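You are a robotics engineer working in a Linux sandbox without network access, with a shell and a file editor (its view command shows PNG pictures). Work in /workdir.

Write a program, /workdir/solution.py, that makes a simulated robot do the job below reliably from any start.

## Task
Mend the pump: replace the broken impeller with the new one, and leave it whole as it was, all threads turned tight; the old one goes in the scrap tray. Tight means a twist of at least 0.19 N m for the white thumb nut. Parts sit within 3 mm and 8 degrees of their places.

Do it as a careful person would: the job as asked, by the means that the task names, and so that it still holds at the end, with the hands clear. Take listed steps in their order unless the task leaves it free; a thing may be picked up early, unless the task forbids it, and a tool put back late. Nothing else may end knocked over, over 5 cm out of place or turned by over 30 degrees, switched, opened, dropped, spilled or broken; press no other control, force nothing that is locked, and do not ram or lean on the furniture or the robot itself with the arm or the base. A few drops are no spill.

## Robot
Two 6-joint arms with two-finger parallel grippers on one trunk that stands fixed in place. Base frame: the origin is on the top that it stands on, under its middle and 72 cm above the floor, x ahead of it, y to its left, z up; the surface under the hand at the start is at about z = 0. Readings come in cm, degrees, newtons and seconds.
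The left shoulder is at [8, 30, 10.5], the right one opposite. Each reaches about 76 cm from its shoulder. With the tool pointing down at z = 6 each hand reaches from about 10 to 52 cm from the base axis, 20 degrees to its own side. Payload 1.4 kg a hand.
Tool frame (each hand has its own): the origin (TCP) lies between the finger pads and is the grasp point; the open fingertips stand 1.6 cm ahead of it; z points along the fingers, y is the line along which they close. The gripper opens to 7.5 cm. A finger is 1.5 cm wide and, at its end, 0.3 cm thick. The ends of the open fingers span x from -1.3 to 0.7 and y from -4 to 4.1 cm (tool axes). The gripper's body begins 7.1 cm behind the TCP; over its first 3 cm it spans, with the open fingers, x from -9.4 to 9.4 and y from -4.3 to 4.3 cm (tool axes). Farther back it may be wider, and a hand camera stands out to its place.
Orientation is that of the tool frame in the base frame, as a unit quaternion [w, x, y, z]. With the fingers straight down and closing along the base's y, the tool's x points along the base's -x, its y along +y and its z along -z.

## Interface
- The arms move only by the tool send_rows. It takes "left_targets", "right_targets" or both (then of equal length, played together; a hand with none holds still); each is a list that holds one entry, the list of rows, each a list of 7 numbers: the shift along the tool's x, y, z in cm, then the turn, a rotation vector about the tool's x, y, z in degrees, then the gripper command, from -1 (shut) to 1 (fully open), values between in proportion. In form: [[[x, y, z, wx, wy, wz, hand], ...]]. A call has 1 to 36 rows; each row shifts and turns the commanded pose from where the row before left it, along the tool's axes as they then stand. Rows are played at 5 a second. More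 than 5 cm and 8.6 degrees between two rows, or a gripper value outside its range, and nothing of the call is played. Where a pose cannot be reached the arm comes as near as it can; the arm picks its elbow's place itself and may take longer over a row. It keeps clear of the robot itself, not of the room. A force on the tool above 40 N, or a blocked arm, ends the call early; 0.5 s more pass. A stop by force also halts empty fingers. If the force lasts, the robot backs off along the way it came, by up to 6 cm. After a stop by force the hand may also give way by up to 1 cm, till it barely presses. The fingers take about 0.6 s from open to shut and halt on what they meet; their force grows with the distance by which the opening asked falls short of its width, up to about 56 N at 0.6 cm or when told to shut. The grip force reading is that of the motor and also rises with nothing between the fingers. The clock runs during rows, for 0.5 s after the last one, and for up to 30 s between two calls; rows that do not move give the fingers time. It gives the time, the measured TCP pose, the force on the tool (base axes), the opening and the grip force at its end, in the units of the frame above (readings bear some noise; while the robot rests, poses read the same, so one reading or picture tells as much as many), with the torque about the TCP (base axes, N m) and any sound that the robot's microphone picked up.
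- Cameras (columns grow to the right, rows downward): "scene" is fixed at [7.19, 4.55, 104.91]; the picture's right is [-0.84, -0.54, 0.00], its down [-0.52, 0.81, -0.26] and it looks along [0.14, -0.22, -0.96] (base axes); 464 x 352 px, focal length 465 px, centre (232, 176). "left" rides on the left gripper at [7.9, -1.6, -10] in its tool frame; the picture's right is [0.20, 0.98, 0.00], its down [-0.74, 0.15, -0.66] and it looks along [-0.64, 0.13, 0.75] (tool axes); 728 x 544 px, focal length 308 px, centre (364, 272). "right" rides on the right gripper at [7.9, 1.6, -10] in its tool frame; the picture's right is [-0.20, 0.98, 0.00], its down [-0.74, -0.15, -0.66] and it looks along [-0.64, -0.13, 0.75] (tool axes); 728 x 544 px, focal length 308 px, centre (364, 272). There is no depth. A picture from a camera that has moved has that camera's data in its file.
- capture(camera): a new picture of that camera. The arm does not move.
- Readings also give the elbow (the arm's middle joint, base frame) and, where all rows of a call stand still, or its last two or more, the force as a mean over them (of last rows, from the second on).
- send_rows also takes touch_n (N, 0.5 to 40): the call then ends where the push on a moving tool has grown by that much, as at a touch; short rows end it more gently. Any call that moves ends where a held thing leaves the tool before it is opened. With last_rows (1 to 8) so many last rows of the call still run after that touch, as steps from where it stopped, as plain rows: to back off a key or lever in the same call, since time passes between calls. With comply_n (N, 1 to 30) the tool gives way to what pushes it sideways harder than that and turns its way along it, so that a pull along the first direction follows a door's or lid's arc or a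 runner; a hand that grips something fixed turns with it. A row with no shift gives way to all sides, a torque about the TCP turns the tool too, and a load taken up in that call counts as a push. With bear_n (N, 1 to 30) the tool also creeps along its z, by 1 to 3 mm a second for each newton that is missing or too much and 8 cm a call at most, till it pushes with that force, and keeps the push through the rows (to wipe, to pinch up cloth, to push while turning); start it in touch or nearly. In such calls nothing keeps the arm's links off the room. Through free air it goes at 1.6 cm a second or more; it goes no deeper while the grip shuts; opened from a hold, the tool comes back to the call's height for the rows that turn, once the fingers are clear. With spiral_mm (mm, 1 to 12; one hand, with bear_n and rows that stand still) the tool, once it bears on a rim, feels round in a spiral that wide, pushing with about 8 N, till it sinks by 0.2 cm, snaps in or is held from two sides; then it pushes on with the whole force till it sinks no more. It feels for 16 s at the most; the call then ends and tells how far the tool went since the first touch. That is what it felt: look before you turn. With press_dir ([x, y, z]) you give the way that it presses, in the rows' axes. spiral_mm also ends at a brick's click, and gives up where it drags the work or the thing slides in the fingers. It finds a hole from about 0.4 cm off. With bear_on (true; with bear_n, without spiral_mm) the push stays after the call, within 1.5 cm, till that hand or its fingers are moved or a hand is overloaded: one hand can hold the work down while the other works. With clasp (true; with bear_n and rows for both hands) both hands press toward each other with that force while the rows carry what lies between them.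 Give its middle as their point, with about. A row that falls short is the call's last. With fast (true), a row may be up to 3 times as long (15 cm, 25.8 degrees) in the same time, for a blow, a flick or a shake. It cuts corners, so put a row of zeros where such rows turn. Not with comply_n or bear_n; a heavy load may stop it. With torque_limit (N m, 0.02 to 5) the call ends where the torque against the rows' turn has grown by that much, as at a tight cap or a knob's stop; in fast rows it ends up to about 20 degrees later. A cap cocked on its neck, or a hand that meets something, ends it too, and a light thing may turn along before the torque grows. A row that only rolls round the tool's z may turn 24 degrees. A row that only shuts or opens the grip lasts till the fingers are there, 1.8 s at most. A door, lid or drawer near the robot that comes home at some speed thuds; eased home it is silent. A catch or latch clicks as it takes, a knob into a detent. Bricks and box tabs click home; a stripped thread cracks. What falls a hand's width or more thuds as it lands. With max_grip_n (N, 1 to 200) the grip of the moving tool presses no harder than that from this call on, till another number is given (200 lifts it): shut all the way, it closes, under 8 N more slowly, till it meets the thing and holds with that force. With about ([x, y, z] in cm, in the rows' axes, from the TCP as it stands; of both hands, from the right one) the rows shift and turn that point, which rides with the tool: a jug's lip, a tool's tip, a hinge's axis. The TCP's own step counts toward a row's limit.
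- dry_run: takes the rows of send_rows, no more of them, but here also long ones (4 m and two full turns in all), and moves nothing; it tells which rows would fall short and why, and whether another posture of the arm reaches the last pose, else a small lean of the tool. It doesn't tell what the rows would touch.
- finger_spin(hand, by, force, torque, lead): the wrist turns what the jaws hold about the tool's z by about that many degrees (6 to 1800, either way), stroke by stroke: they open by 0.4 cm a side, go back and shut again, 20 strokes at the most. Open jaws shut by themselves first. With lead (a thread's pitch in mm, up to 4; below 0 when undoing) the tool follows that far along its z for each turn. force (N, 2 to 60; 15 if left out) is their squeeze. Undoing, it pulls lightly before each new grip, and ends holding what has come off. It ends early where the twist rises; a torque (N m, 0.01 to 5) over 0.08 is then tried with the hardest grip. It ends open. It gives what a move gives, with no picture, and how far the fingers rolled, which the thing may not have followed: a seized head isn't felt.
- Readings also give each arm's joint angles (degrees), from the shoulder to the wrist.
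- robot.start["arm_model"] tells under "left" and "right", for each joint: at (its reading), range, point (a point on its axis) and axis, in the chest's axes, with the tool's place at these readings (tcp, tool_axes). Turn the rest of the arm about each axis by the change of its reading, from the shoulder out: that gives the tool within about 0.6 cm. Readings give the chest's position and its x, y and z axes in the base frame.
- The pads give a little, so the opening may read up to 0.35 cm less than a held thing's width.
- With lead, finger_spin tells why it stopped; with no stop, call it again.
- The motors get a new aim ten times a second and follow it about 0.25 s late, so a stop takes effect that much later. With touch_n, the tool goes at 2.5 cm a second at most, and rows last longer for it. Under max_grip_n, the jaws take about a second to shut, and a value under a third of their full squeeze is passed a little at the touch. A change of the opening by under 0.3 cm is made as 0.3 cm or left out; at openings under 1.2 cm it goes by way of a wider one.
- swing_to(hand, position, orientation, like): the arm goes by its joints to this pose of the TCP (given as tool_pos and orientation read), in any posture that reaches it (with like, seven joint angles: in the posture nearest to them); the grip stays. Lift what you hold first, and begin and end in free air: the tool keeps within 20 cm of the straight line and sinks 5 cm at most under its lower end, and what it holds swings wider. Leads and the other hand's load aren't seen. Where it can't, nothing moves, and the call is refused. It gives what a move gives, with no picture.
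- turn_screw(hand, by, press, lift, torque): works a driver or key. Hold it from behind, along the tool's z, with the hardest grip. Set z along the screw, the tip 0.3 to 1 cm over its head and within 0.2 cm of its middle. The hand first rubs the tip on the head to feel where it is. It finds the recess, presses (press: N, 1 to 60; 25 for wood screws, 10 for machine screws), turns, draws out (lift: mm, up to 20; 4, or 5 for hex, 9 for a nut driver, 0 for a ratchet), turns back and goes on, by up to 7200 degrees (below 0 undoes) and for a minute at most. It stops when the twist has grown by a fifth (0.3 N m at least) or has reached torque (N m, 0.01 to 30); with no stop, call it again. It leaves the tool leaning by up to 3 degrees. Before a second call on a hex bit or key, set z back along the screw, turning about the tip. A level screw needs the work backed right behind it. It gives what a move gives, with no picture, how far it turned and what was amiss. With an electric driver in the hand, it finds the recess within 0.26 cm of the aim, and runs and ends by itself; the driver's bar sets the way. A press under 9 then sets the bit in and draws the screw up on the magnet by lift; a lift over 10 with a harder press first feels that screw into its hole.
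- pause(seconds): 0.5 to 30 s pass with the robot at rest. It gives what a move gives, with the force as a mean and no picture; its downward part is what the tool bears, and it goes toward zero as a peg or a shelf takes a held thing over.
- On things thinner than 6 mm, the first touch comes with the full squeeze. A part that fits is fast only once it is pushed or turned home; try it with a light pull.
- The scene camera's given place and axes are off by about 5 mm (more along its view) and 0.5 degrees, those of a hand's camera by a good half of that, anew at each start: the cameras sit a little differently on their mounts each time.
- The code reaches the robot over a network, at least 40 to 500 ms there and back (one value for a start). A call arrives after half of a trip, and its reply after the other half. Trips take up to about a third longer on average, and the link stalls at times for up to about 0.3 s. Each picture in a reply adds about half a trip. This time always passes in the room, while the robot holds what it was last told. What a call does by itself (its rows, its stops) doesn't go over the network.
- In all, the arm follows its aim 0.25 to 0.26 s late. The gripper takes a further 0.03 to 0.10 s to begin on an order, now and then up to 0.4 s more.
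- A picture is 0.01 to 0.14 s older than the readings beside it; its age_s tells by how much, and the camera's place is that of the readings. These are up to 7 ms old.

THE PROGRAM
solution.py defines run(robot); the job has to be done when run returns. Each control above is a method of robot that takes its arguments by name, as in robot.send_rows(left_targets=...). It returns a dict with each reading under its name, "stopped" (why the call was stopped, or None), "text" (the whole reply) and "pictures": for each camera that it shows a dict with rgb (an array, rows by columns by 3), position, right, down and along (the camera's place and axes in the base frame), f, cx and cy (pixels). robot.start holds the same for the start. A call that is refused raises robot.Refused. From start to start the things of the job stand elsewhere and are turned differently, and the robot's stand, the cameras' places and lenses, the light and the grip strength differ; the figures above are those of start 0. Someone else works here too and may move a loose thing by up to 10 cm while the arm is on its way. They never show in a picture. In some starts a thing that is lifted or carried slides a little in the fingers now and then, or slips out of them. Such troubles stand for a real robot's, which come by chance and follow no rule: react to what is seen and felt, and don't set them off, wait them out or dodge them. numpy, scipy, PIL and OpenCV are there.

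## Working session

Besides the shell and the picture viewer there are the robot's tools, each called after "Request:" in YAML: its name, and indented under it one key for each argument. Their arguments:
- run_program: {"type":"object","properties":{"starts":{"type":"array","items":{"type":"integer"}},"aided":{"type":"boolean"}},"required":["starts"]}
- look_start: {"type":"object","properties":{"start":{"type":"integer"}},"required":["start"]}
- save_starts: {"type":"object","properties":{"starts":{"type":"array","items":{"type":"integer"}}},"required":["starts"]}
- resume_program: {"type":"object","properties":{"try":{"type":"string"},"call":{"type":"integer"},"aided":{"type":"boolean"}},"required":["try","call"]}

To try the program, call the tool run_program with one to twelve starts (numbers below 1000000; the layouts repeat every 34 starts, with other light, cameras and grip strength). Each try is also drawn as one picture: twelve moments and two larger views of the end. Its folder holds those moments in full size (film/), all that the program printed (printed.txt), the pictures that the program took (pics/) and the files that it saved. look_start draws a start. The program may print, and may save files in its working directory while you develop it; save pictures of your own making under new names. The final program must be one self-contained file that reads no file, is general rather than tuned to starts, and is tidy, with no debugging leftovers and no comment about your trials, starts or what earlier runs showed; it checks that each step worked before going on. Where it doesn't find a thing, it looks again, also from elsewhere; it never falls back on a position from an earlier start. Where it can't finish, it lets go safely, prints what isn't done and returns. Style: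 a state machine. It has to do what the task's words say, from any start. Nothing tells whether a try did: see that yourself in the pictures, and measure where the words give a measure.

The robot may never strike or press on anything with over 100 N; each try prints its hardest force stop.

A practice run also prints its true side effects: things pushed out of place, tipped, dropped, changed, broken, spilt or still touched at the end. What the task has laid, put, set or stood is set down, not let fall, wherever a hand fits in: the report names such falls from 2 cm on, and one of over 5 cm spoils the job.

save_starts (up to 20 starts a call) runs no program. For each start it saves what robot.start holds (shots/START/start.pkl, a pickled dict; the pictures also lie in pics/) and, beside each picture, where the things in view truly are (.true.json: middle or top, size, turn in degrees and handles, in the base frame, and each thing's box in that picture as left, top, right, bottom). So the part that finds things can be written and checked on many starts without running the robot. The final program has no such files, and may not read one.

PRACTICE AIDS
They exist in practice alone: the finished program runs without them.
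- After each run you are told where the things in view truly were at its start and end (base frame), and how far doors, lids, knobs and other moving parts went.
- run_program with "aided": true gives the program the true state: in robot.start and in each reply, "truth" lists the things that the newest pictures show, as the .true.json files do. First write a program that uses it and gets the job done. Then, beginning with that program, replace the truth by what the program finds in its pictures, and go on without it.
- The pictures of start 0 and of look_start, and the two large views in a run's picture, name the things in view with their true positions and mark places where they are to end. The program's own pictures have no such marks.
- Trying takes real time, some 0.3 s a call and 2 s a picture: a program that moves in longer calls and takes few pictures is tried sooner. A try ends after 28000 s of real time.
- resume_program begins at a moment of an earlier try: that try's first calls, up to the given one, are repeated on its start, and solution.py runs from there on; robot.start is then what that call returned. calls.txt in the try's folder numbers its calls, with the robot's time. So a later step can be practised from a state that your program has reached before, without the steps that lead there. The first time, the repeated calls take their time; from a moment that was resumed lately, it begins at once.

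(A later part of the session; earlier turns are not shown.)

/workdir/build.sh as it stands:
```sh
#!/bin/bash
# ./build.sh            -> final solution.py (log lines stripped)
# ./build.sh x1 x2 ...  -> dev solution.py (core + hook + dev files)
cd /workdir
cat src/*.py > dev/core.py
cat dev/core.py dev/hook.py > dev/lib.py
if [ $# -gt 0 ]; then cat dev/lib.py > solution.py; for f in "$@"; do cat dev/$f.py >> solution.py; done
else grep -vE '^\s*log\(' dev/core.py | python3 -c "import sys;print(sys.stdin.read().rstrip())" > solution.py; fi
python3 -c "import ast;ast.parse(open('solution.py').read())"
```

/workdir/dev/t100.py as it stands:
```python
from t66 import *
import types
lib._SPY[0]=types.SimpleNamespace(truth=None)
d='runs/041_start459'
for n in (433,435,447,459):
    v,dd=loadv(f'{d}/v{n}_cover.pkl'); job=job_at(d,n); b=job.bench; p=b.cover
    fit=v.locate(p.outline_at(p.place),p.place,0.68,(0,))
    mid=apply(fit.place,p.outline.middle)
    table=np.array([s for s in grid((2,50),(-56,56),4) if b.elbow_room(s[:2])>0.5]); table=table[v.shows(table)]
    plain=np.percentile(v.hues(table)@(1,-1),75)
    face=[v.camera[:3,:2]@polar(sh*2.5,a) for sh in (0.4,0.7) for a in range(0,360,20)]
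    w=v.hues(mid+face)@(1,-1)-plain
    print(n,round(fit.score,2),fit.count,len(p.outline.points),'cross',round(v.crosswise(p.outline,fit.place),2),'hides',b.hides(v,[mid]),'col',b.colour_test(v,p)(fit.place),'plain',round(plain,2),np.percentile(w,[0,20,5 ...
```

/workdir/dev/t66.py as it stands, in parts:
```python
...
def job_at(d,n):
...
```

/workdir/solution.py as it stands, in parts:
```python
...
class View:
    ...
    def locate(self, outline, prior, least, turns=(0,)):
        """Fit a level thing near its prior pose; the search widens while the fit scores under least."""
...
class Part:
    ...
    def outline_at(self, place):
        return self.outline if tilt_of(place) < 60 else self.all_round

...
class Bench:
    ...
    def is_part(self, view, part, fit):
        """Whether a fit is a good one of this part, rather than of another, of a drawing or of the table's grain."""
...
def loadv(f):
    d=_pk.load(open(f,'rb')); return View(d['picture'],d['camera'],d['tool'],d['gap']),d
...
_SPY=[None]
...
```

```bash
cd /workdir && cat src/f3_fitter.py
```

```text
# ---------------------------------------------------------------- work on the pump

class Fitter(Handler):
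    """It also takes the parts off the pump and fits them on again."""

    THREAD = 6 * 360  # degrees from a nut's seat to the end of its stud
    PITCH = 0.1
    TIGHT = 0.40      # N m as read; the wrist's own friction is about 0.07 of it

    def back_off(self):
        """Take the hand straight up from where a step has failed. A part that sticks in the pump is left there."""
        arm, part = self.arm, self.load
        if not part:
            arm.go(min(arm.gap + 1.5, 7.5))
        elif norm((arm.tool @ part.held - self.bench.pump @ part.seat)[:3, 3]) < part.entry + 0.3:
            if part.stuck or not self.draws(0.35):
                self.leave_in_pump()
        rise = self.bench.passing_height(self.grip[:2, 3]) + self.hang - self.grip[2, 3]
        if rise > 0:
            self.move(shifted(arm.tool, (0, 0, rise)), 2, shift=0.5, touch_n=15)

    # ---- the cover, the cap and the impellers

    def take_out(self, part):
        """Draw a part straight up out of the pump. For a cap that sits tight, the other hand holds the pump down."""
        arm, bench = self.arm, self.bench
        z, clear = part.seat[2, 3] + part.hold, 13.0 + part.hold
        yaws = [self.outward(bench.pump[:3, 3]) + roll for roll in self.ROLLS]
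        yaws = [yaw for yaw in yaws if self.can_reach(bench.pump[:2, 3], (z, clear), yaw)]
        if not yaws:
            raise Trouble(f"the {part.name} is out of reach")
        roomy = (yaw for yaw in yaws if self.other.way_to_rim(gripping(*bench.pump[:2, 3], z, yaw)))
        yaw = next(roomy, yaws[0]) if part is bench.cap else yaws[0]
        arm.go(part.width + 2.0)
        self.come_over((0, 0), bench.ceiling, yaw)
        self.glide(gripping(*bench.pump[:2, 3], z + 1, yaw), 3, shift=1.5)
        self.see_pump()
        x, y, floor = bench.pump[:3, 3]
        arm.settle(gripping(x, y, floor + z + part.proud, yaw), 0.12, 1.0)
        self.shut_on(part, shifted(bench.pump @ part.seat, (0, 0, part.proud)))
        part.proud = 0.0
        part.stuck = (part.stuck and part is bench.cap) or not self.draws(0.35)
        if part.stuck and part is bench.cap:
            with self.other.holding_pump_down():
                part.stuck = not self.draws(0.7)
        if part.stuck:
            raise Trouble(f"the {part.name} does not come out")
        self.glide(gripping(x, y, floor + clear, yaw), 3, shift=0.6)
        self.see_load(arm.look())

    def draws(self, give):
        """Pull the load up, a little harder each time; whether it came free before the pump gave by this much."""
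        arm, before = self.arm, self.arm.tool
        for lift in np.arange(0.7, 2.1, 0.15):
            stop = self.move(shifted(before, (0, 0, lift)), 2, shift=0.25)
            went, pull = (arm.tool - before)[:3, 3], -arm.force[2]
            log("drawn", arm)
            if pull < 9 and went[2] > 0.4:
                return True
            if stop or pull > 32 or (pull > 9 and norm(went) > give):
                break
        self.move(before, 2, shift=0.3)
        return False

    def bearing_depth(self, tool):
        """By how many steps the arm can bear down from this pose."""
        commands = (shifted(tool, k * downward(tool)) for k in range(1, 7))
        return len(list(takewhile(lambda command: self.arm.attains(command, 1) is not None, commands)))

    def way_to_rim(self, other_tool):
        """Tool poses that lay the shut fingers on the housing's rim, between two studs and clear of the other arm."""
        pump, obstacle = self.bench.pump, self.other.arm.body(self.other.arm.solve(other_tool))
        options = []
        for turn, lean, roll in product(range(-50, 51, 10), (55, 64, 73), (-90, -72, 72, 90)):
            yaw = self.outward(pump[:3, 3]) + turn
            tips = shifted(upright(*polar(-2.7, yaw), RIM, yaw), pump[:3, 3]) @ pose(turn=(0, -lean, 0))
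            tool = tips @ FLIP @ pose((0, 0, -1.6), (0, 0, roll))
            aside = min(norm(apply(inv(pump) @ tool, (-1.2, 0, -1.4))[:2] - stud) for stud in STUDS)
            if aside > 2.3 and (room := self.room(tool, obstacle)) > 1.5:
                options.append((min(room, 3.5) + 2 * min(aside, 3.5) + abs(roll) / 90 + self.bearing_depth(tool), tool))
        for _, tool in sorted(options, key=lambda option: -option[0]):
            back = tool @ pose((0, 0, -8))
            outlook = shifted(back, (0, 0, max(17.5 - (back @ self.arm.mount)[2, 3], 1.2)))
            way = [*self.curve(self.folded_pose(self.widest), outlook), shifted(tool @ pose((0, 0, -3)), (0, 0, 1.2))]
            if all(self.room(step, obstacle) > 1.5 for step in way[::-1]):
                return [*way, tool]
        return None

    def pump_from_aside(self):
        """The pump's pose as this arm reads it, by a look from the side. A sagging arm reads it too high."""
        view, pump, shape = self.arm.look(), shifted(self.bench.pump, (0, 0, 1.5)), self.bench.pump_outline()
        turns = spread_over(tilt=range(-8, 9, 2), yaw=range(-6, 7, 4))
        fits = []
        for depth in view.depths(apply(pump, shape.middle), sorted(range(-4, 5), key=abs)):
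            if not fits or best_of(fits).score < 0.68:
                fits.append(view.find(shape, pump, (3, 3, 3, 8, 8, 8), 125, [depth + turn for turn in turns], 10))
        fit = best_of(fits)
        log("aside", view, fit)
        log("  off by", displacement(pump, fit.place, shape.middle))
        if fit.score < 0.58 or norm(displacement(pump, fit.place, shape.middle)[:3]) > 6:
            raise Trouble(f"the {self.arm.side} camera does not find the pump's rim")
        return fit.place

    def pump_from_near(self, seen):
        """The same by a second look, from beside the rim."""
        view, shape = self.arm.look(), self.bench.pump_outline()
        steps = [depth + turn for depth in view.depths(apply(seen, shape.middle), (-0.7, 0, 0.7))
                 for turn in spread_over(tilt=(-1.5, 0, 1.5))]
        fit = view.find(shape, seen, (1, 1, 1, 2, 2, 2), 30, steps, 8)
        log("near", view, fit)
        log("  off by", displacement(seen, fit.place, shape.middle))
        return fit.place if fit.score > 0.55 else seen

    def bear_down(self, rim):
        """Press the fingers, which stand over this pose, onto the rim. The wrist gives, and the tips stay put."""
        arm, command = self.arm, shifted(rim, (0, 0, 0.3))
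        for _ in range(10):
            stop = self.move(command, 2, shift=0.5)
            log("holding", (offset(rim, arm.tool), (arm.tool - rim)[:3, 3], arm.force))
            *aside, rise = (arm.tool - rim)[:3, 3]
            if rise < -1.8:
                raise Trouble("the fingers have missed the pump's rim")
            command = shifted(command, downward(arm.tool) - 0.6 * np.array([*aside, 0]))
            if stop or arm.force[2] > 12 or arm.attains(command, 1) is None:
                break
        if arm.force[2] < 5:
            raise Trouble("the fingers do not bear on the pump's rim")

    @contextmanager
    def holding_pump_down(self):
        """Press on the housing's rim with the shut fingers, while the other hand pulls."""
        arm, way = self.arm, self.way_to_rim(self.other.arm.read)
        if way is None:
            raise Trouble("there is no room to hold the pump down")
        self.swing_folded(self.widest)
        near, rim = (inv(self.bench.pump) @ tool for tool in way[-2:])
        del way[-2:]
        try:
            self.glide(0.0, *way, 4, turn=14)
            pump = self.pump_from_aside()
            way.append(pump @ near)
            self.glide(way[-1], 4, shift=1.5)
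            rim = self.pump_from_near(pump) @ rim
            way += [shifted(rim, (0, 0, 1.2)), rim]
            self.glide(way[-2], 2, shift=1.5)
            self.bear_down(rim)
            yield
        finally:
            reached = np.argmin([norm((arm.tool - tool)[:3, 3]) for tool in way])
            first, *rest = way[max(reached - 1, 0)::-1]
            self.glide(first, 2, shift=1)
            self.trim(first)
            self.glide(*rest, self.folded_pose(self.widest), 7.5, turn=14)
            self.park()

    def come_over(self, point, z, yaw):
        """Bring the empty hand over a point of the pump, as a picture from there shows it."""
        for _ in range(3):
            spot = apply(self.bench.pump, (*point[:2], 0))[:2]
            self.travel(gripping(*spot, z, yaw))
            self.see_pump(learn=True)
            if norm(apply(self.bench.pump, (*point[:2], 0))[:2] - spot) < 1.0:
                return
        raise Moved("the pump does not stay in its place")

    def over(self, goal, height):
        """The tool pose that holds the load this high over a pose in the pump."""
        return shifted(self.bench.pump @ goal, (0, 0, height)) @ inv(self.load.held)

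    def height_over(self, goal):
        return float((self.arm.tool @ self.load.held - self.bench.pump @ goal)[2, 3])

    def bring(self):
        """Carry the load over its seat; gives the nearest pose in the pump in which it fits."""
        part, bench = self.load, self.bench
        seat = bench.pump @ part.seat
        facing = yaw_of(gripping(0, 0, 0, self.outward(seat[:3, 3])) @ part.held) - yaw_of(seat)
        goals = [part.seat @ upright(0, 0, 0, facing + wrap(-facing, part.period) + k * part.period)
                 for k in (0, -1, 1, -2, 2, -3, 3)]
        top = bench.ceiling - part.seat[2, 3]
        goal = next((g for g in goals if self.is_free(self.over(g, 0)) and self.is_free(self.over(g, top))), goals[0])
        outside = [tool for tool in self.best_route(self.over(goal, top))
                   if norm((tool @ part.held - bench.pump)[:2, 3]) > part.radius + 7]
        if outside and not part.small:
            self.travel(outside[-1], 2)
            self.check_load()
        self.travel(self.over(goal, top))
        self.see_pump(self.check_load(), learn=True)
        return goal

    def line_up(self, goal):
        """Hold the load over its stud or shaft, by pictures that show both, and lower it till they meet."""
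        arm, entry = self.arm, self.load.entry
        self.glide(self.over(goal, entry + 1.1), 2, shift=1.5)
        for _ in range(3):
            arm.settle(self.over(goal, entry + 0.8), 0.1)
            self.see_pump(self.check_load())
            log("lined", (offset(self.bench.pump @ goal, arm.tool @ self.load.held), arm.reply["clock"]))
            error = self.over(goal, entry) @ inv(arm.tool)
            if norm((error @ arm.tool - arm.tool)[:2, 3]) < 0.3 and norm(turn_of(error)) < 1.0:
                break
        self.sink(goal, entry + 0.35)
        self.see_pump(self.check_load())
        log("lined", (offset(self.bench.pump @ goal, arm.tool @ self.load.held), arm.reply["clock"]))
        self.sink(goal, entry - 0.2)
        log("sunk", (offset(self.bench.pump @ goal, arm.tool @ self.load.held), arm.force))

    def sink(self, goal, height):
        """Lower the load in small steps, each of which also steers it back over the goal."""
        arm = self.arm
        for _ in range(8):
            *aside, rise = (self.over(goal, height) - arm.tool)[:3, 3]
            if norm(aside) > 1.2:
                raise Trouble(f"the {self.load.name} is no longer over its place")
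            if rise > -0.08 or arm.force[2] > 7:
                break
            self.move(shifted(arm.aim, (*(0.7 * np.array(aside)), -0.17 if norm(aside) < 0.2 else -0.05)), 2)

    def press(self, goal, force, seconds, **options):
        """Push the load straight down; gives its height over the goal."""
        self.arm.push(force, seconds, **options)
        self.check_grip()
        log("press", self.arm)
        log("height", round(self.height_over(goal), 2))
        return self.height_over(goal)

    def feel_round(self, goal, force, reach):
        """Press the load round in a spiral, then right the hand over where it has got to; gives its height."""
        arm, before = self.arm, self.arm.aim
        self.press(goal, force, 1, spiral_mm=reach)
        arm.catch_up()
        self.move(shifted(before, ((arm.tool - before) @ self.load.held)[:3, 3] - (0, 0, 0.2)), 2)
        log("righted", arm)
        log("height", round(self.height_over(goal), 2))
        return self.height_over(goal)

    def enter(self, goal, holds=None):
        """Bring the load down onto its stud or shaft, feeling round for it if need be; whether it went on, or holds.

        A picture misjudges depth most. Where the load lands beside its hole, the height of landing tells by how much.
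        """
        part = self.load
        self.line_up(goal)
        height = landed = self.press(goal, 5, 1.4)
        if landed > part.inside:
            height = self.feel_round(goal, 8, 6)
        if holds() if holds else height < max(part.inside, landed - 0.16):
            return True
        part.misjudged += np.clip(part.entry - landed, -0.3, 0.3)
        self.move(shifted(self.arm.aim, (0, 0, 0.9)), 2, shift=0.3)
        return False

    def fit_in(self, push):
        """Put the load on its shaft or studs and push it home. The cap has to be heard to snap in."""
        part, goal = self.load, self.bring()
        self.arm.heard = ""

        def is_down():
            return "snap" in self.arm.heard if part is self.bench.cap else self.height_over(goal) < 0.4

        if not any(self.enter(goal) for _ in range(4)):
            raise Trouble(f"the {part.name} does not go on")
        self.press(goal, push, 1.5 + 0.6 * self.height_over(goal))
        if not is_down():
            self.feel_round(goal, min(push + 6, 30), 4)
        if not is_down():
            raise Trouble(f"the {part.name} does not go home")
        self.leave_in_pump()

    def leave_in_pump(self):
        part, arm = self.load, self.arm
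        part.fitted, part.berth, self.load = True, None, None
        arm.go(part.width + 1.6, 1, shifted(arm.aim, (0, 0, part.height - part.hold + 0.8)), 4, shift=1.5)

    def is_home(self, part):
        """See from over a fitted part how far it stands proud of its seat, and how far it is turned."""
        view = self.arm.look()
        self.see_pump(view)
        seat, turns = self.bench.pump @ part.seat, range(-30, 30, 5) if part is self.bench.new else (0,)
        steps = spread_over(z=np.arange(-0.2, part.entry + 0.4, 0.1), yaw=turns)
        fit = view.find(part.outline, seat, (0.05, 0.05, 1, 1, 1, 15), 0, steps)
        log("seated", view, fit)
        log("proud", offset(seat, fit.place))
        *_, rise, _, _, turn = offset(seat, fit.place)
        part.missed = fit.score < 0.45
        part.proud = 0.0 if part.missed else max(rise, 0.0)
        return not part.missed and part.proud < 0.2 and (part.small or abs(wrap(turn, 60)) < 6)

    def look_at_seat(self, part):
        """See whether a part that was missed is in the pump after all; if not, it is lost."""
        spot = (self.bench.pump @ part.seat)[:2, 3]
        yaw = self.best_yaw(spot, [self.bench.ceiling])
        self.arm.go(7.5)
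        self.come_over(part.seat[:2, 3], self.bench.ceiling, self.outward(spot) if yaw is None else yaw)
        self.is_home(part)
        if part.missed:
            part.place, part.fitted, part.lost, part.fallen = self.bench.pump @ part.seat, False, True, True

    # ---- the thumb nuts

    def stud(self, nut):
        """The point at which the fingertips hold a nut on its stud."""
        rise = self.PITCH * np.clip(nut.undone, 0, self.THREAD) / 360
        return apply(self.bench.pump @ nut.seat, (0, 0, nut.hold + rise))

    def swing(self, nut):
        """The least, middle and greatest yaw at which the hand can turn a nut on its stud."""
        centre = self.stud(nut)
        middle = self.best_yaw(centre, (8.7, 13.8))
        if middle is None:
            raise Trouble(f"{nut.name} is out of reach")
        ends = []
        for way in (-10, 10):
            yaw = middle
            while abs(yaw + way - self.outward(centre)) < 101 and self.can_reach(centre, (8.7, 10.6), yaw + way):
                yaw += way
            ends.append(yaw)
        if ends[1] - ends[0] < 30:
            raise Trouble(f"there is no room to turn {nut.name}")
        return ends[0], middle, ends[1]

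    def yaw_about(self, centre):
        """The hand's yaw, counted from the direction of a point from the arm's foot."""
        return self.outward(centre) + wrap(yaw_of(self.grip) - self.outward(centre))

    def arc(self, centre, z, yaw, rate, start=None):
        """Tool poses round an upright line to this height and yaw, from the hand's own or the start's."""
        start = start or (self.grip[2, 3], self.yaw_about(centre))
        count = int(np.ceil(abs(yaw - start[1]) / rate + 1e-6))
        return [gripping(*centre[:2], *step) for step in np.linspace(start, (z, yaw), count + 1)[1:]]

    def stroke(self, nut, start, end, look=False, rate=14, **options):
        """Grip the nut at the yaw start and turn it to the yaw end; gives why it stopped.

        The open hand swings back above the nut: lower down, the fingers' backs would catch the cover's spout.
        """
        centre, clear = self.stud(nut), (self.stud(nut)[2] + 1.4, self.yaw_about(self.stud(nut)))
        back = self.arc(centre, clear[0], start, 22, clear)
        ready = [3.9, gripping(*centre[:2], *clear), *back, gripping(*centre, start), 2]
        if look:
            self.glide(*ready, 2, turn=24)
            self.see_pump()
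            centre = self.stud(nut)
            ready = [gripping(*centre, start)]
        rise = self.PITCH * (end - start) / 360
        turning = [*self.arc(centre, centre[2] + rise, end, rate, (centre[2], start)), 1]
        if options:
            self.glide(*ready, 0.0, turn=24)
            stop = self.move(*turning, turn=rate + 0.4, **options)
        else:
            stop = self.glide(*ready, 0.0, *turning, turn=24)
        log("stroke", self.arm)
        nut.missed = abs(self.arm.gap - nut.width) > 0.35
        if nut.missed:
            raise Trouble(f"the fingers did not get {nut.name}")
        nut.undone = max(nut.undone + self.yaw_about(centre) - start, 0.0)
        return stop

    def comes_off(self):
        """Pull on the gripped nut, a little more each time; whether it follows."""
        before, aim, tool = self.grip[2, 3], self.arm.aim, self.arm.tool
        for lift in (0.45, 0.7, 0.95, 1.2, 1.45):
            self.move(shifted(aim, (0, 0, lift + before - (aim @ inv(LEANING))[2, 3])), 2, shift=0.25)
            log("pull", self.arm)
            if self.arm.force[2] < -6:
                break
            if self.grip[2, 3] - before > 0.55:
                return True
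        self.move(shifted(aim, (0, 0, (tool - aim)[2, 3])))
        return False

    def reach_down_to(self, nut, middle, yaw):
        """Bring the open fingers round a nut on its stud, at this yaw."""
        self.arm.go(4.0)
        self.come_over(nut.seat[:2, 3], 12.5, middle)
        centre = self.stud(nut)
        self.glide(*self.arc(centre, 10.8, yaw, 20), 2, turn=24)
        self.glide(gripping(*centre, yaw), 1, shift=1)

    def unscrew(self, nut):
        """Turn a nut off its stud and lift it."""
        low, middle, high = self.swing(nut)
        self.reach_down_to(nut, middle, low)
        for count in range(int(1.5 * self.THREAD / (high - low))):
            self.stroke(nut, low, high, look=count % 4 == 1)
            if nut.undone > self.THREAD - 280 and self.comes_off():
                break
        else:
            raise Trouble(f"{nut.name} does not come off")
        nut.fitted, nut.undone, self.load = False, self.THREAD, nut
        nut.held = nut.gripped = inv(LEANING) @ upright(0, 0, -nut.hold)
        centre, z = self.stud(nut), self.grip[2, 3] + 0.5
        self.glide(gripping(*centre[:2], z, high), *self.arc(centre, 13.8, middle, 14, (z, high)), 1, turn=24)

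    def start_thread(self):
        """Set the nut in the hand on its stud and turn it till it holds."""
        nut, arm = self.load, self.arm
        low, middle, high = self.swing(nut)
        start, end = min(middle + 60, high), max(middle - 60, low)

        def holds():
            axis = pose((arm.tool @ nut.held)[:3, 3])
            turns = [upright(0, 0, self.PITCH * angle / 360 - 0.1, angle)
                     for angle in np.linspace(0, end - start, int((start - end) / 12) + 1)]
            self.move(*(axis @ turn @ inv(axis) @ arm.aim for turn in turns), 1, turn=24)
            log("started", arm)
            return not self.comes_off()

        self.bring()
        for _ in range(4):
            self.glide(*self.arc(self.stud(nut), 10.8, start, 14), 2, turn=24)
            facing = yaw_of(arm.tool @ nut.held) - yaw_of(self.bench.pump)
            if self.enter(nut.seat @ upright(0, 0, 0, facing), holds):
                nut.fitted, nut.berth, nut.undone, self.load = True, None, self.THREAD + end - start, None
                return
        raise Trouble(f"{nut.name} does not take its thread")

    def run_down(self, nut):
        """Turn a started nut till it bears on the cover."""
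        low, _, high = self.swing(nut)
        for count in range(int(1.5 * self.THREAD / (high - low))):
            rate = 8 if nut.undone - (high - low) < 320 else 14
            if self.stroke(nut, high, low, count % 4 == 0, rate, torque_limit=0.25):
                log("undone", round(nut.undone))
                return
        raise Trouble(f"{nut.name} does not come to its seat")

    def tighten(self, nut):
        """Turn a seated nut on in small steps till the wrist feels it tight."""
        arm = self.arm
        low, middle, high = self.swing(nut)
        start = min(max(middle + 20, low + 70), high)
        self.stroke(nut, start, start - 4, rate=4)
        centre = self.stud(nut)
        for yaw in np.arange(start - 8, low - 1, -3.0):
            self.move(gripping(*centre, yaw), 1)
            log("twist", arm)
            if arm.torque[2] > self.TIGHT:
                break
        else:
            raise Trouble(f"{nut.name} does not get tight")
        print(f"The wrist reads {arm.torque[2]:.2f} N m on {nut.name}.")
        arm.go(4.0, 1, gripping(*centre[:2], centre[2] + 2.2, yaw), 4, shift=1.5)
```

```bash
cd /workdir && ./build.sh xa && python3 dev/t100.py >/dev/null && cat > dev/t102.py <<'E'
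from t66 import *
import types
lib._SPY[0]=types.SimpleNamespace(truth=None)
d='runs/041_start459'
for n in (435,447,459):
    v,dd=loadv(f'{d}/v{n}_cover.pkl'); job=job_at(d,n); b=job.bench; p=b.cover
    fit=v.locate(p.outline_at(p.place),p.place,0.68,(0,))
    print(n,p.lost,b.is_part(v,p,fit))
E
python3 dev/t102.py; timeout 400 python3 dev/mock.py 0 6 2>&1 | tail -12 | cut -c1-200; ./build.sh && awk 'length>120' solution.py; python3 dev/unused.py; wc -l solution.py; rm -rf old/src_run042; cp -r src old/src_run042
```

```text
435 False True
447 False True
459 False True
0 sim 1083s calls 444 cpu 26s apart 1.2 shelf 3.0 The wrist reads 0.42 N m on thumb nut 1. | The wrist reads 0.42 N m on thumb nut 2. | The wrist reads 0.42 N m on thumb nut 3. | The pump is mended. |
6 sim 1165s calls 483 cpu 29s apart 0.9 shelf 1.2 The wrist reads 0.42 N m on thumb nut 1. | The wrist reads 0.42 N m on thumb nut 2. | The wrist reads 0.42 N m on thumb nut 3. | The pump is mended. |
attrs never read set()
2378 solution.py
```

Request:
run_program:
  starts: [5100,5101,5102,5103,5104,5105,5106,5107,5108,5109,5110,5111]

```text
start 5100: the program ran to its end; ended at 1105 s after 467 calls; force stops 0; side effects: none; picture: runs/042_start5100/film.png
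truly, at the start (base frame, cm): drain pump body middle [21.7, -16.0, 5.2], turned -35.0 degrees; new impeller middle [24.2, 13.2, 1.9], turned -74.0 degrees; grey pump cover middle [22.3, -15.1, 10.0], turned -35.0 degrees; orange shaft cap middle [21.7, -16.0, 10.3], turned -35.0 degrees; white thumb nut middle [24.8, -11.6, 9.2], turned -35.0 degrees; white thumb nut middle [16.3, -15.5, 9.2], turned -35.0 degrees; white thumb nut middle [23.9, -20.9, 9.2], turned -35.0 degrees; scrap tray top [22.7, -38.0, 0.4], turned -75.0 degrees; scrap tray middle [22.7, -38.0, 1.3], turned -75.0 degrees; pump leaflet middle [58.2, -14.3, 13.3], turned -92.0 degrees; blue spares tray middle [24.2, 13.2, 0.6], turned -74.0 degrees
truly, at the end (base frame, cm): drain pump body middle [20.8, -16.3, 5.2], turned -35.0 degrees; grey pump cover middle [21.4, -15.5, 10.0], turned -35.0 degrees; orange shaft cap middle [20.8, -16.3, 10.3], turned -31.0 degrees; white thumb nut middle [24.0, -11.9, 9.2], turned -64.0 degrees; white thumb nut middle [15.5, -15.8, 9.2], turned 20.0 degrees; white thumb nut middle [23.1, -21.2, 9.2], turned -57.0 degrees; broken impeller middle [22.7, -37.2, 1.9], turned -39.0 degrees; scrap tray top [22.7, -38.0, 0.4], turned -75.0 degrees; scrap tray middle [22.7, -38.0, 1.3], turned -75.0 degrees; blue spares tray middle [24.2, 13.2, 0.6], turned -74.0 degrees; pump leaflet middle [58.2, -14.3, 13.3], turned -92.0 degrees
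The wrist reads 0.41 N m on thumb nut 1.
The wrist reads 0.41 N m on thumb nut 2.
The wrist reads 0.45 N m on thumb nut 3.
The pump is mended.

start 5101: the program ran to its end; ended at 1254 s after 485 calls; force stops 0; side effects: none; picture: runs/042_start5101/film.png
truly, at the start (base frame, cm): drain pump body middle [18.2, -6.4, 5.2], turned -78.0 degrees; new impeller middle [24.4, 23.9, 1.9], turned -111.0 degrees; grey pump cover middle [19.3, -6.2, 10.0], turned -78.0 degrees; orange shaft cap middle [18.2, -6.4, 10.3], turned -78.0 degrees; white thumb nut middle [23.5, -5.3, 9.2], turned -78.0 degrees; white thumb nut middle [14.6, -2.4, 9.2], turned -78.0 degrees; white thumb nut middle [16.5, -11.5, 9.2], turned -78.0 degrees; broken impeller middle [18.2, -6.4, 8.0], turned -78.0 degrees; scrap tray top [22.5, -31.7, 0.4], turned -72.0 degrees; blue spares tray middle [24.4, 23.9, 0.6], turned -111.0 degrees; scrap tray middle [22.5, -31.7, 1.3], turned -72.0 degrees; pump leaflet middle [59.7, -2.0, 13.3], turned -88.0 degrees
truly, at the end (base frame, cm): drain pump body middle [18.2, -6.4, 5.2], turned -78.0 degrees; new impeller middle [18.2, -6.4, 8.0], turned -78.0 degrees; grey pump cover middle [19.2, -6.2, 10.0], turned -78.0 degrees; orange shaft cap middle [18.2, -6.4, 10.3], turned -79.0 degrees; white thumb nut middle [23.4, -5.3, 9.2], turned -126.0 degrees; white thumb nut middle [14.5, -2.4, 9.2], turned -71.0 degrees; white thumb nut middle [16.5, -11.5, 9.2], turned -108.0 degrees; broken impeller middle [23.2, -31.4, 1.9], turned -84.0 degrees; scrap tray top [22.5, -31.7, 0.4], turned -72.0 degrees; scrap tray middle [22.5, -31.7, 1.3], turned -72.0 degrees; blue spares tray middle [24.4, 23.9, 0.6], turned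 -111.0 degrees
The wrist reads 0.45 N m on thumb nut 1.
The wrist reads 0.43 N m on thumb nut 2.
The wrist reads 0.44 N m on thumb nut 3.
The pump is mended.

start 5102: the program ran to its end; ended at 1306 s after 501 calls; force stops 0; side effects: none; picture: runs/042_start5102/film.png
truly, at the start (base frame, cm): drain pump body middle [14.9, 2.3, 5.2], turned -85.0 degrees; new impeller middle [23.6, 34.0, 1.9], turned -91.0 degrees; grey pump cover middle [16.0, 2.4, 10.0], turned -85.0 degrees; orange shaft cap middle [14.9, 2.3, 10.3], turned -85.0 degrees; white thumb nut middle [20.3, 2.7, 9.2], turned -85.0 degrees; white thumb nut middle [11.8, 6.7, 9.2], turned -85.0 degrees; white thumb nut middle [12.6, -2.6, 9.2], turned -85.0 degrees; scrap tray top [25.0, -21.9, 0.4], turned -102.0 degrees; scrap tray middle [25.0, -21.9, 1.3], turned -102.0 degrees; blue spares tray middle [23.6, 34.0, 0.6], turned -91.0 degrees; pump leaflet middle [57.6, 4.4, 13.3], turned -99.0 degrees
truly, at the end (base frame, cm): drain pump body middle [14.8, 2.4, 5.2], turned -85.0 degrees; grey pump cover middle [15.8, 2.4, 10.0], turned -86.0 degrees; orange shaft cap middle [14.8, 2.4, 10.3], turned -87.0 degrees; white thumb nut middle [20.2, 2.8, 9.2], turned -148.0 degrees; white thumb nut middle [11.7, 6.8, 9.2], turned -23.0 degrees; white thumb nut middle [12.5, -2.5, 9.2], turned -85.0 degrees; broken impeller middle [24.5, -21.5, 1.9], turned -98.0 degrees; scrap tray top [25.0, -21.9, 0.4], turned -102.0 degrees; blue spares tray middle [23.6, 34.0, 0.6], turned -91.0 degrees; scrap tray middle [25.0, -21.9, 1.3], turned -102.0 degrees
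The wrist reads 0.44 N m on thumb nut 1.
The wrist reads 0.46 N m on thumb nut 2.
The wrist reads 0.43 N m on thumb nut 3.
The pump is mended.

start 5103: the program ran to its end; ended at 1150 s after 478 calls; force stops 0; side effects: none; picture: runs/042_start5103/film.png
truly, at the start (base frame, cm): drain pump body middle [26.7, -6.6, 5.2], turned -101.0 degrees; new impeller middle [23.9, 23.7, 1.9], turned -91.0 degrees; grey pump cover middle [27.8, -6.8, 10.0], turned -101.0 degrees; orange shaft cap middle [26.7, -6.6, 10.3], turned -101.0 degrees; white thumb nut middle [32.0, -7.6, 9.2], turned -101.0 degrees; white thumb nut middle [24.9, -1.5, 9.2], turned -101.0 degrees; white thumb nut middle [23.2, -10.7, 9.2], turned -101.0 degrees; scrap tray top [22.9, -29.5, 0.4], turned -77.0 degrees; blue spares tray middle [23.9, 23.7, 0.6], turned -91.0 degrees; scrap tray middle [22.9, -29.5, 1.3], turned -77.0 degrees; pump leaflet middle [58.4, -3.6, 13.3], turned -92.0 degrees
truly, at the end (base frame, cm): drain pump body middle [26.7, -6.7, 5.2], turned -100.0 degrees; new impeller middle [26.7, -6.7, 8.0], turned -100.0 degrees; grey pump cover middle [27.8, -7.0, 10.0], turned -101.0 degrees; orange shaft cap middle [26.7, -6.7, 10.3], turned -101.0 degrees; white thumb nut middle [32.0, -7.7, 9.2], turned -155.0 degrees; white thumb nut middle [24.9, -1.6, 9.2], turned -153.0 degrees; white thumb nut middle [23.2, -10.8, 9.2], turned -133.0 degrees; broken impeller middle [23.2, -29.3, 1.9], turned -86.0 degrees; scrap tray top [22.9, -29.5, 0.4], turned -77.0 degrees; scrap tray middle [22.9, -29.5, 1.3], turned -77.0 degrees; blue spares tray middle [23.9, 23.7, 0.6], turned -91.0 degrees
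The wrist reads 0.45 N m on thumb nut 1.
The wrist reads 0.44 N m on thumb nut 2.
The wrist reads 0.41 N m on thumb nut 3.
The pump is mended.

start 5104: the program ran to its end; ended at 1154 s after 463 calls; force stops 0; side effects: none; picture: runs/042_start5104/film.png
truly, at the start (base frame, cm): drain pump body middle [23.1, -13.9, 5.2], turned -132.0 degrees; new impeller middle [25.8, 14.2, 1.9], turned -107.0 degrees; grey pump cover middle [23.9, -14.6, 10.0], turned -132.0 degrees; orange shaft cap middle [23.1, -13.9, 10.3], turned -132.0 degrees; white thumb nut middle [27.1, -17.5, 9.2], turned -132.0 degrees; white thumb nut middle [24.3, -8.6, 9.2], turned -132.0 degrees; white thumb nut middle [18.0, -15.5, 9.2], turned -132.0 degrees; scrap tray top [23.9, -41.5, 0.4], turned -112.0 degrees; blue spares tray middle [25.8, 14.2, 0.6], turned -107.0 degrees; pump leaflet middle [57.5, -15.8, 13.3], turned -86.0 degrees; scrap tray middle [23.9, -41.5, 1.3], turned -112.0 degrees
truly, at the end (base frame, cm): drain pump body middle [23.1, -14.0, 5.2], turned -133.0 degrees; grey pump cover middle [23.9, -14.8, 10.0], turned -133.0 degrees; orange shaft cap middle [23.1, -14.0, 10.3], turned -134.0 degrees; white thumb nut middle [27.0, -17.7, 9.2], turned -177.0 degrees; white thumb nut middle [24.2, -8.7, 9.2], turned -12.0 degrees; white thumb nut middle [17.9, -15.6, 9.2], turned -159.0 degrees; broken impeller middle [23.2, -42.8, 1.9], turned -173.0 degrees; scrap tray middle [23.9, -41.5, 1.3], turned -112.0 degrees; blue spares tray middle [25.8, 14.2, 0.6], turned -107.0 degrees; pump leaflet middle [57.5, -15.8, 13.3], turned -86.0 degrees
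The wrist reads 0.42 N m on thumb nut 1.
The wrist reads 0.42 N m on thumb nut 2.
The wrist reads 0.45 N m on thumb nut 3.
The pump is mended.

start 5105: the program ran to its end; ended at 1255 s after 506 calls; force stops 0; side effects: none; picture: runs/042_start5105/film.png
truly, at the start (base frame, cm): drain pump body middle [17.7, -4.7, 5.2], turned -85.0 degrees; new impeller middle [25.6, 22.2, 1.9], turned -113.0 degrees; grey pump cover middle [18.8, -4.6, 10.0], turned -85.0 degrees; orange shaft cap middle [17.7, -4.7, 10.3], turned -85.0 degrees; white thumb nut middle [23.1, -4.2, 9.2], turned -85.0 degrees; white thumb nut middle [14.6, -0.3, 9.2], turned -85.0 degrees; white thumb nut middle [15.5, -9.6, 9.2], turned -85.0 degrees; scrap tray top [24.4, -29.5, 0.4], turned -96.0 degrees; blue spares tray middle [25.6, 22.2, 0.6], turned -113.0 degrees; scrap tray middle [24.4, -29.5, 1.3], turned -96.0 degrees; pump leaflet middle [56.8, -3.5, 13.3], turned -97.0 degrees
truly, at the end (base frame, cm): drain pump body middle [16.7, -5.1, 5.2], turned -85.0 degrees; new impeller middle [16.7, -5.1, 8.0], turned -145.0 degrees; grey pump cover middle [17.8, -4.9, 10.0], turned -85.0 degrees; orange shaft cap middle [16.7, -5.1, 10.3], turned -91.0 degrees; white thumb nut middle [22.1, -4.6, 9.2], turned -31.0 degrees; white thumb nut middle [13.6, -0.6, 9.2], turned -84.0 degrees; white thumb nut middle [14.5, -10.0, 9.2], turned -119.0 degrees; broken impeller middle [24.8, -29.4, 1.9], turned -88.0 degrees; scrap tray top [24.4, -29.5, 0.4], turned -96.0 degrees; scrap tray middle [24.4, -29.5, 1.3], turned -96.0 degrees; blue spares tray middle [25.6, 22.2, 0.6], turned -113.0 degrees
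The wrist reads 0.46 N m on thumb nut 1.
The wrist reads 0.49 N m on thumb nut 2.
The wrist reads 0.42 N m on thumb nut 3.
The pump is mended.

start 5106: the program ran to its end; ended at 1283 s after 527 calls; force stops 0; side effects: none; picture: runs/042_start5106/film.png
truly, at the start (base frame, cm): drain pump body middle [20.2, -4.4, 5.2], turned -51.0 degrees; new impeller middle [24.9, 22.0, 1.9], turned -83.0 degrees; grey pump cover middle [21.0, -3.7, 10.0], turned -51.0 degrees; orange shaft cap middle [20.2, -4.4, 10.3], turned -51.0 degrees; white thumb nut middle [24.4, -1.0, 9.2], turned -51.0 degrees; white thumb nut middle [15.1, -2.5, 9.2], turned -51.0 degrees; white thumb nut middle [21.1, -9.7, 9.2], turned -51.0 degrees; scrap tray top [22.8, -29.8, 0.4], turned -96.0 degrees; blue spares tray middle [24.9, 22.0, 0.6], turned -83.0 degrees; scrap tray middle [22.8, -29.8, 1.3], turned -96.0 degrees; pump leaflet middle [59.7, -5.5, 13.3], turned -96.0 degrees
truly, at the end (base frame, cm): drain pump body middle [20.1, -4.5, 5.2], turned -49.0 degrees; grey pump cover middle [21.0, -3.8, 10.0], turned -49.0 degrees; orange shaft cap middle [20.1, -4.5, 10.3], turned -133.0 degrees; white thumb nut middle [24.2, -1.0, 9.2], turned -66.0 degrees; white thumb nut middle [15.0, -2.7, 9.2], turned -144.0 degrees; white thumb nut middle [21.1, -9.8, 9.2], turned -103.0 degrees; broken impeller middle [23.4, -29.3, 1.9], turned -48.0 degrees; scrap tray top [22.8, -29.8, 0.4], turned -96.0 degrees; scrap tray middle [22.8, -29.8, 1.3], turned -96.0 degrees; blue spares tray middle [24.9, 22.0, 0.6], turned -83.0 degrees
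fit_cap: the cap is not where it was
The wrist reads 0.41 N m on thumb nut 1.
The wrist reads 0.42 N m on thumb nut 2.
The wrist reads 0.46 N m on thumb nut 3.
The pump is mended.

start 5107: the program ran to its end; ended at 1220 s after 465 calls; force stops 0; side effects: none; picture: runs/042_start5107/film.png
truly, at the start (base frame, cm): drain pump body middle [29.8, -14.3, 5.2], turned -126.0 degrees; new impeller middle [23.8, 13.0, 1.9], turned -92.0 degrees; grey pump cover middle [30.7, -14.9, 10.0], turned -126.0 degrees; orange shaft cap middle [29.8, -14.3, 10.3], turned -126.0 degrees; white thumb nut middle [34.2, -17.5, 9.2], turned -126.0 degrees; white thumb nut middle [30.4, -8.9, 9.2], turned -126.0 degrees; white thumb nut middle [24.9, -16.4, 9.2], turned -126.0 degrees; scrap tray top [25.5, -38.6, 0.4], turned -74.0 degrees; blue spares tray middle [23.8, 13.0, 0.6], turned -92.0 degrees; scrap tray middle [25.5, -38.6, 1.3], turned -74.0 degrees; pump leaflet middle [56.5, -11.7, 13.3], turned -78.0 degrees
truly, at the end (base frame, cm): drain pump body middle [29.8, -14.2, 5.2], turned -126.0 degrees; grey pump cover middle [30.7, -14.8, 10.0], turned -126.0 degrees; orange shaft cap middle [29.8, -14.2, 10.3], turned -128.0 degrees; white thumb nut middle [34.1, -17.4, 9.2], turned -160.0 degrees; white thumb nut middle [30.3, -8.8, 9.2], turned -160.0 degrees; white thumb nut middle [24.8, -16.4, 9.2], turned -155.0 degrees; broken impeller middle [25.5, -37.6, 1.9], turned -140.0 degrees; scrap tray top [25.5, -38.6, 0.4], turned -74.0 degrees; scrap tray middle [25.5, -38.6, 1.3], turned -74.0 degrees; blue spares tray middle [23.8, 13.0, 0.6], turned -92.0 degrees; pump leaflet middle [56.5, -11.7, 13.3], turned -78.0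 degrees
The wrist reads 0.41 N m on thumb nut 1.
The wrist reads 0.43 N m on thumb nut 2.
screw_on_nut: the thumb nut 3 is not where it was
The wrist reads 0.44 N m on thumb nut 3.
The pump is mended.

start 5108: the program ran to its end; ended at 1342 s after 525 calls; force stops 0; side effects: none; picture: runs/042_start5108/film.png
truly, at the start (base frame, cm): drain pump body middle [24.1, 19.6, 5.2], turned -26.0 degrees; new impeller middle [25.7, 44.4, 1.9], turned -100.0 degrees; grey pump cover middle [24.6, 20.6, 10.0], turned -26.0 degrees; orange shaft cap middle [24.1, 19.6, 10.3], turned -26.0 degrees; white thumb nut middle [26.5, 24.4, 9.2], turned -26.0 degrees; white thumb nut middle [18.7, 19.2, 9.2], turned -26.0 degrees; white thumb nut middle [27.2, 15.1, 9.2], turned -26.0 degrees; scrap tray top [23.9, -9.6, 0.4], turned -118.0 degrees; pump leaflet middle [59.7, 16.6, 13.3], turned -86.0 degrees; blue spares tray middle [25.7, 44.4, 0.6], turned -100.0 degrees; scrap tray middle [23.9, -9.6, 1.3], turned -118.0 degrees
truly, at the end (base frame, cm): drain pump body middle [23.4, 20.1, 5.2], turned -26.0 degrees; grey pump cover middle [23.9, 21.2, 10.0], turned -26.0 degrees; orange shaft cap middle [23.4, 20.1, 10.3], turned -23.0 degrees; white thumb nut middle [25.8, 25.0, 9.2], turned -123.0 degrees; white thumb nut middle [18.0, 19.8, 9.2], turned -49.0 degrees; white thumb nut middle [26.4, 15.6, 9.2], turned -65.0 degrees; broken impeller middle [24.0, -9.3, 1.9], turned -61.0 degrees; scrap tray top [23.9, -9.6, 0.4], turned -118.0 degrees; blue spares tray middle [25.7, 44.4, 0.6], turned -100.0 degrees; scrap tray middle [23.9, -9.6, 1.3], turned -118.0 degrees; pump leaflet middle [59.7, 16.6, 13.3], turned -86.0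 degrees
fit_cover: the cover slipped out of the fingers
The wrist reads 0.44 N m on thumb nut 1.
The wrist reads 0.44 N m on thumb nut 2.
screw_on_nut: the thumb nut 3 is not where it was
The wrist reads 0.43 N m on thumb nut 3.
The pump is mended.

start 5109: the program ran to its end; ended at 1298 s after 531 calls; force stops 0; side effects: none; picture: runs/042_start5109/film.png
truly, at the start (base frame, cm): drain pump body middle [19.3, -3.6, 5.2], turned -120.0 degrees; new impeller middle [25.1, 22.3, 1.9], turned -88.0 degrees; grey pump cover middle [20.2, -4.2, 10.0], turned -120.0 degrees; orange shaft cap middle [19.3, -3.6, 10.3], turned -120.0 degrees; white thumb nut middle [23.9, -6.3, 9.2], turned -120.0 degrees; white thumb nut middle [19.2, 1.8, 9.2], turned -120.0 degrees; white thumb nut middle [14.6, -6.4, 9.2], turned -120.0 degrees; scrap tray top [25.1, -32.2, 0.4], turned -74.0 degrees; blue spares tray middle [25.1, 22.3, 0.6], turned -88.0 degrees; scrap tray middle [25.1, -32.2, 1.3], turned -74.0 degrees; pump leaflet middle [58.3, -4.8, 13.3], turned -93.0 degrees
truly, at the end (base frame, cm): drain pump body middle [19.2, -3.9, 5.2], turned -121.0 degrees; new impeller middle [19.2, -3.9, 8.0], turned -121.0 degrees; grey pump cover middle [20.2, -4.6, 10.0], turned -121.0 degrees; orange shaft cap middle [19.2, -3.9, 10.3], turned -126.0 degrees; white thumb nut middle [23.8, -6.7, 9.2], turned -162.0 degrees; white thumb nut middle [19.4, 1.5, 9.2], turned -144.0 degrees; white thumb nut middle [14.5, -6.5, 9.2], turned -123.0 degrees; broken impeller middle [25.4, -31.9, 1.9], turned -151.0 degrees; scrap tray top [25.1, -32.2, 0.4], turned -74.0 degrees; scrap tray middle [25.1, -32.2, 1.3], turned -74.0 degrees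; blue spares tray middle [25.1, 22.3, 0.6], turned -88.0 degrees
The wrist reads 0.42 N m on thumb nut 1.
The wrist reads 0.42 N m on thumb nut 2.
The wrist reads 0.44 N m on thumb nut 3.
The pump is mended.

start 5110: the program ran to its end; ended at 1472 s after 527 calls; force stops 0; side effects: none; picture: runs/042_start5110/film.png
truly, at the start (base frame, cm): drain pump body middle [25.7, -7.7, 5.2], turned -54.0 degrees; new impeller middle [24.0, 22.6, 1.9], turned -99.0 degrees; grey pump cover middle [26.6, -7.1, 10.0], turned -54.0 degrees; orange shaft cap middle [25.7, -7.7, 10.3], turned -54.0 degrees; white thumb nut middle [30.1, -4.6, 9.2], turned -54.0 degrees; white thumb nut middle [20.8, -5.5, 9.2], turned -54.0 degrees; white thumb nut middle [26.3, -13.1, 9.2], turned -54.0 degrees; scrap tray top [23.2, -31.6, 0.4], turned -69.0 degrees; blue spares tray middle [24.0, 22.6, 0.6], turned -99.0 degrees; scrap tray middle [23.2, -31.6, 1.3], turned -69.0 degrees; pump leaflet middle [56.7, -4.2, 13.3], turned -97.0 degrees
truly, at the end (base frame, cm): drain pump body middle [25.5, -7.7, 5.2], turned -54.0 degrees; new impeller middle [25.6, -7.7, 8.0], turned -114.0 degrees; grey pump cover middle [26.4, -7.0, 10.0], turned -54.0 degrees; orange shaft cap middle [25.5, -7.7, 10.3], turned -58.0 degrees; white thumb nut middle [29.9, -4.6, 9.2], turned -81.0 degrees; white thumb nut middle [20.6, -5.5, 9.2], turned -95.0 degrees; white thumb nut middle [26.1, -13.1, 9.2], turned -96.0 degrees; broken impeller middle [23.4, -31.1, 1.9], turned -46.0 degrees; scrap tray top [23.2, -31.6, 0.4], turned -69.0 degrees; scrap tray middle [23.2, -31.6, 1.3], turned -69.0 degrees; blue spares tray middle [24.0, 22.6, 0.6], turned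 -99.0 degrees
The wrist reads 0.42 N m on thumb nut 1.
The wrist reads 0.46 N m on thumb nut 2.
The wrist reads 0.44 N m on thumb nut 3.
The pump is mended.

start 5111: the program ran to its end; ended at 1252 s after 445 calls; force stops 0; side effects: none; picture: runs/042_start5111/film.png
truly, at the start (base frame, cm): drain pump body middle [24.1, -13.2, 5.2], turned -108.0 degrees; new impeller middle [23.9, 13.0, 1.9], turned -92.0 degrees; grey pump cover middle [25.2, -13.5, 10.0], turned -108.0 degrees; orange shaft cap middle [24.1, -13.2, 10.3], turned -108.0 degrees; white thumb nut middle [29.3, -14.8, 9.2], turned -108.0 degrees; white thumb nut middle [23.0, -7.9, 9.2], turned -108.0 degrees; white thumb nut middle [20.1, -16.8, 9.2], turned -108.0 degrees; blue spares tray middle [23.9, 13.0, 0.6], turned -92.0 degrees; pump leaflet middle [57.0, -15.4, 13.3], turned -96.0 degrees; scrap tray middle [22.2, -41.2, 1.3], turned -123.0 degrees
truly, at the end (base frame, cm): drain pump body middle [24.1, -13.2, 5.2], turned -107.0 degrees; grey pump cover middle [25.2, -13.5, 10.0], turned -108.0 degrees; orange shaft cap middle [24.1, -13.2, 10.3], turned -109.0 degrees; white thumb nut middle [29.3, -14.8, 9.2], turned -141.0 degrees; white thumb nut middle [22.9, -7.9, 9.2], turned -141.0 degrees; white thumb nut middle [20.1, -16.8, 9.2], turned 11.0 degrees; broken impeller middle [22.8, -40.8, 1.9], turned -144.0 degrees; scrap tray middle [22.2, -41.2, 1.3], turned -123.0 degrees; blue spares tray middle [23.9, 13.0, 0.6], turned -92.0 degrees; pump leaflet middle [57.0, -15.4, 13.3], turned -96.0 degrees
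The wrist reads 0.45 N m on thumb nut 1.
The wrist reads 0.46 N m on thumb nut 2.
The wrist reads 0.41 N m on thumb nut 3.
The pump is mended.
```

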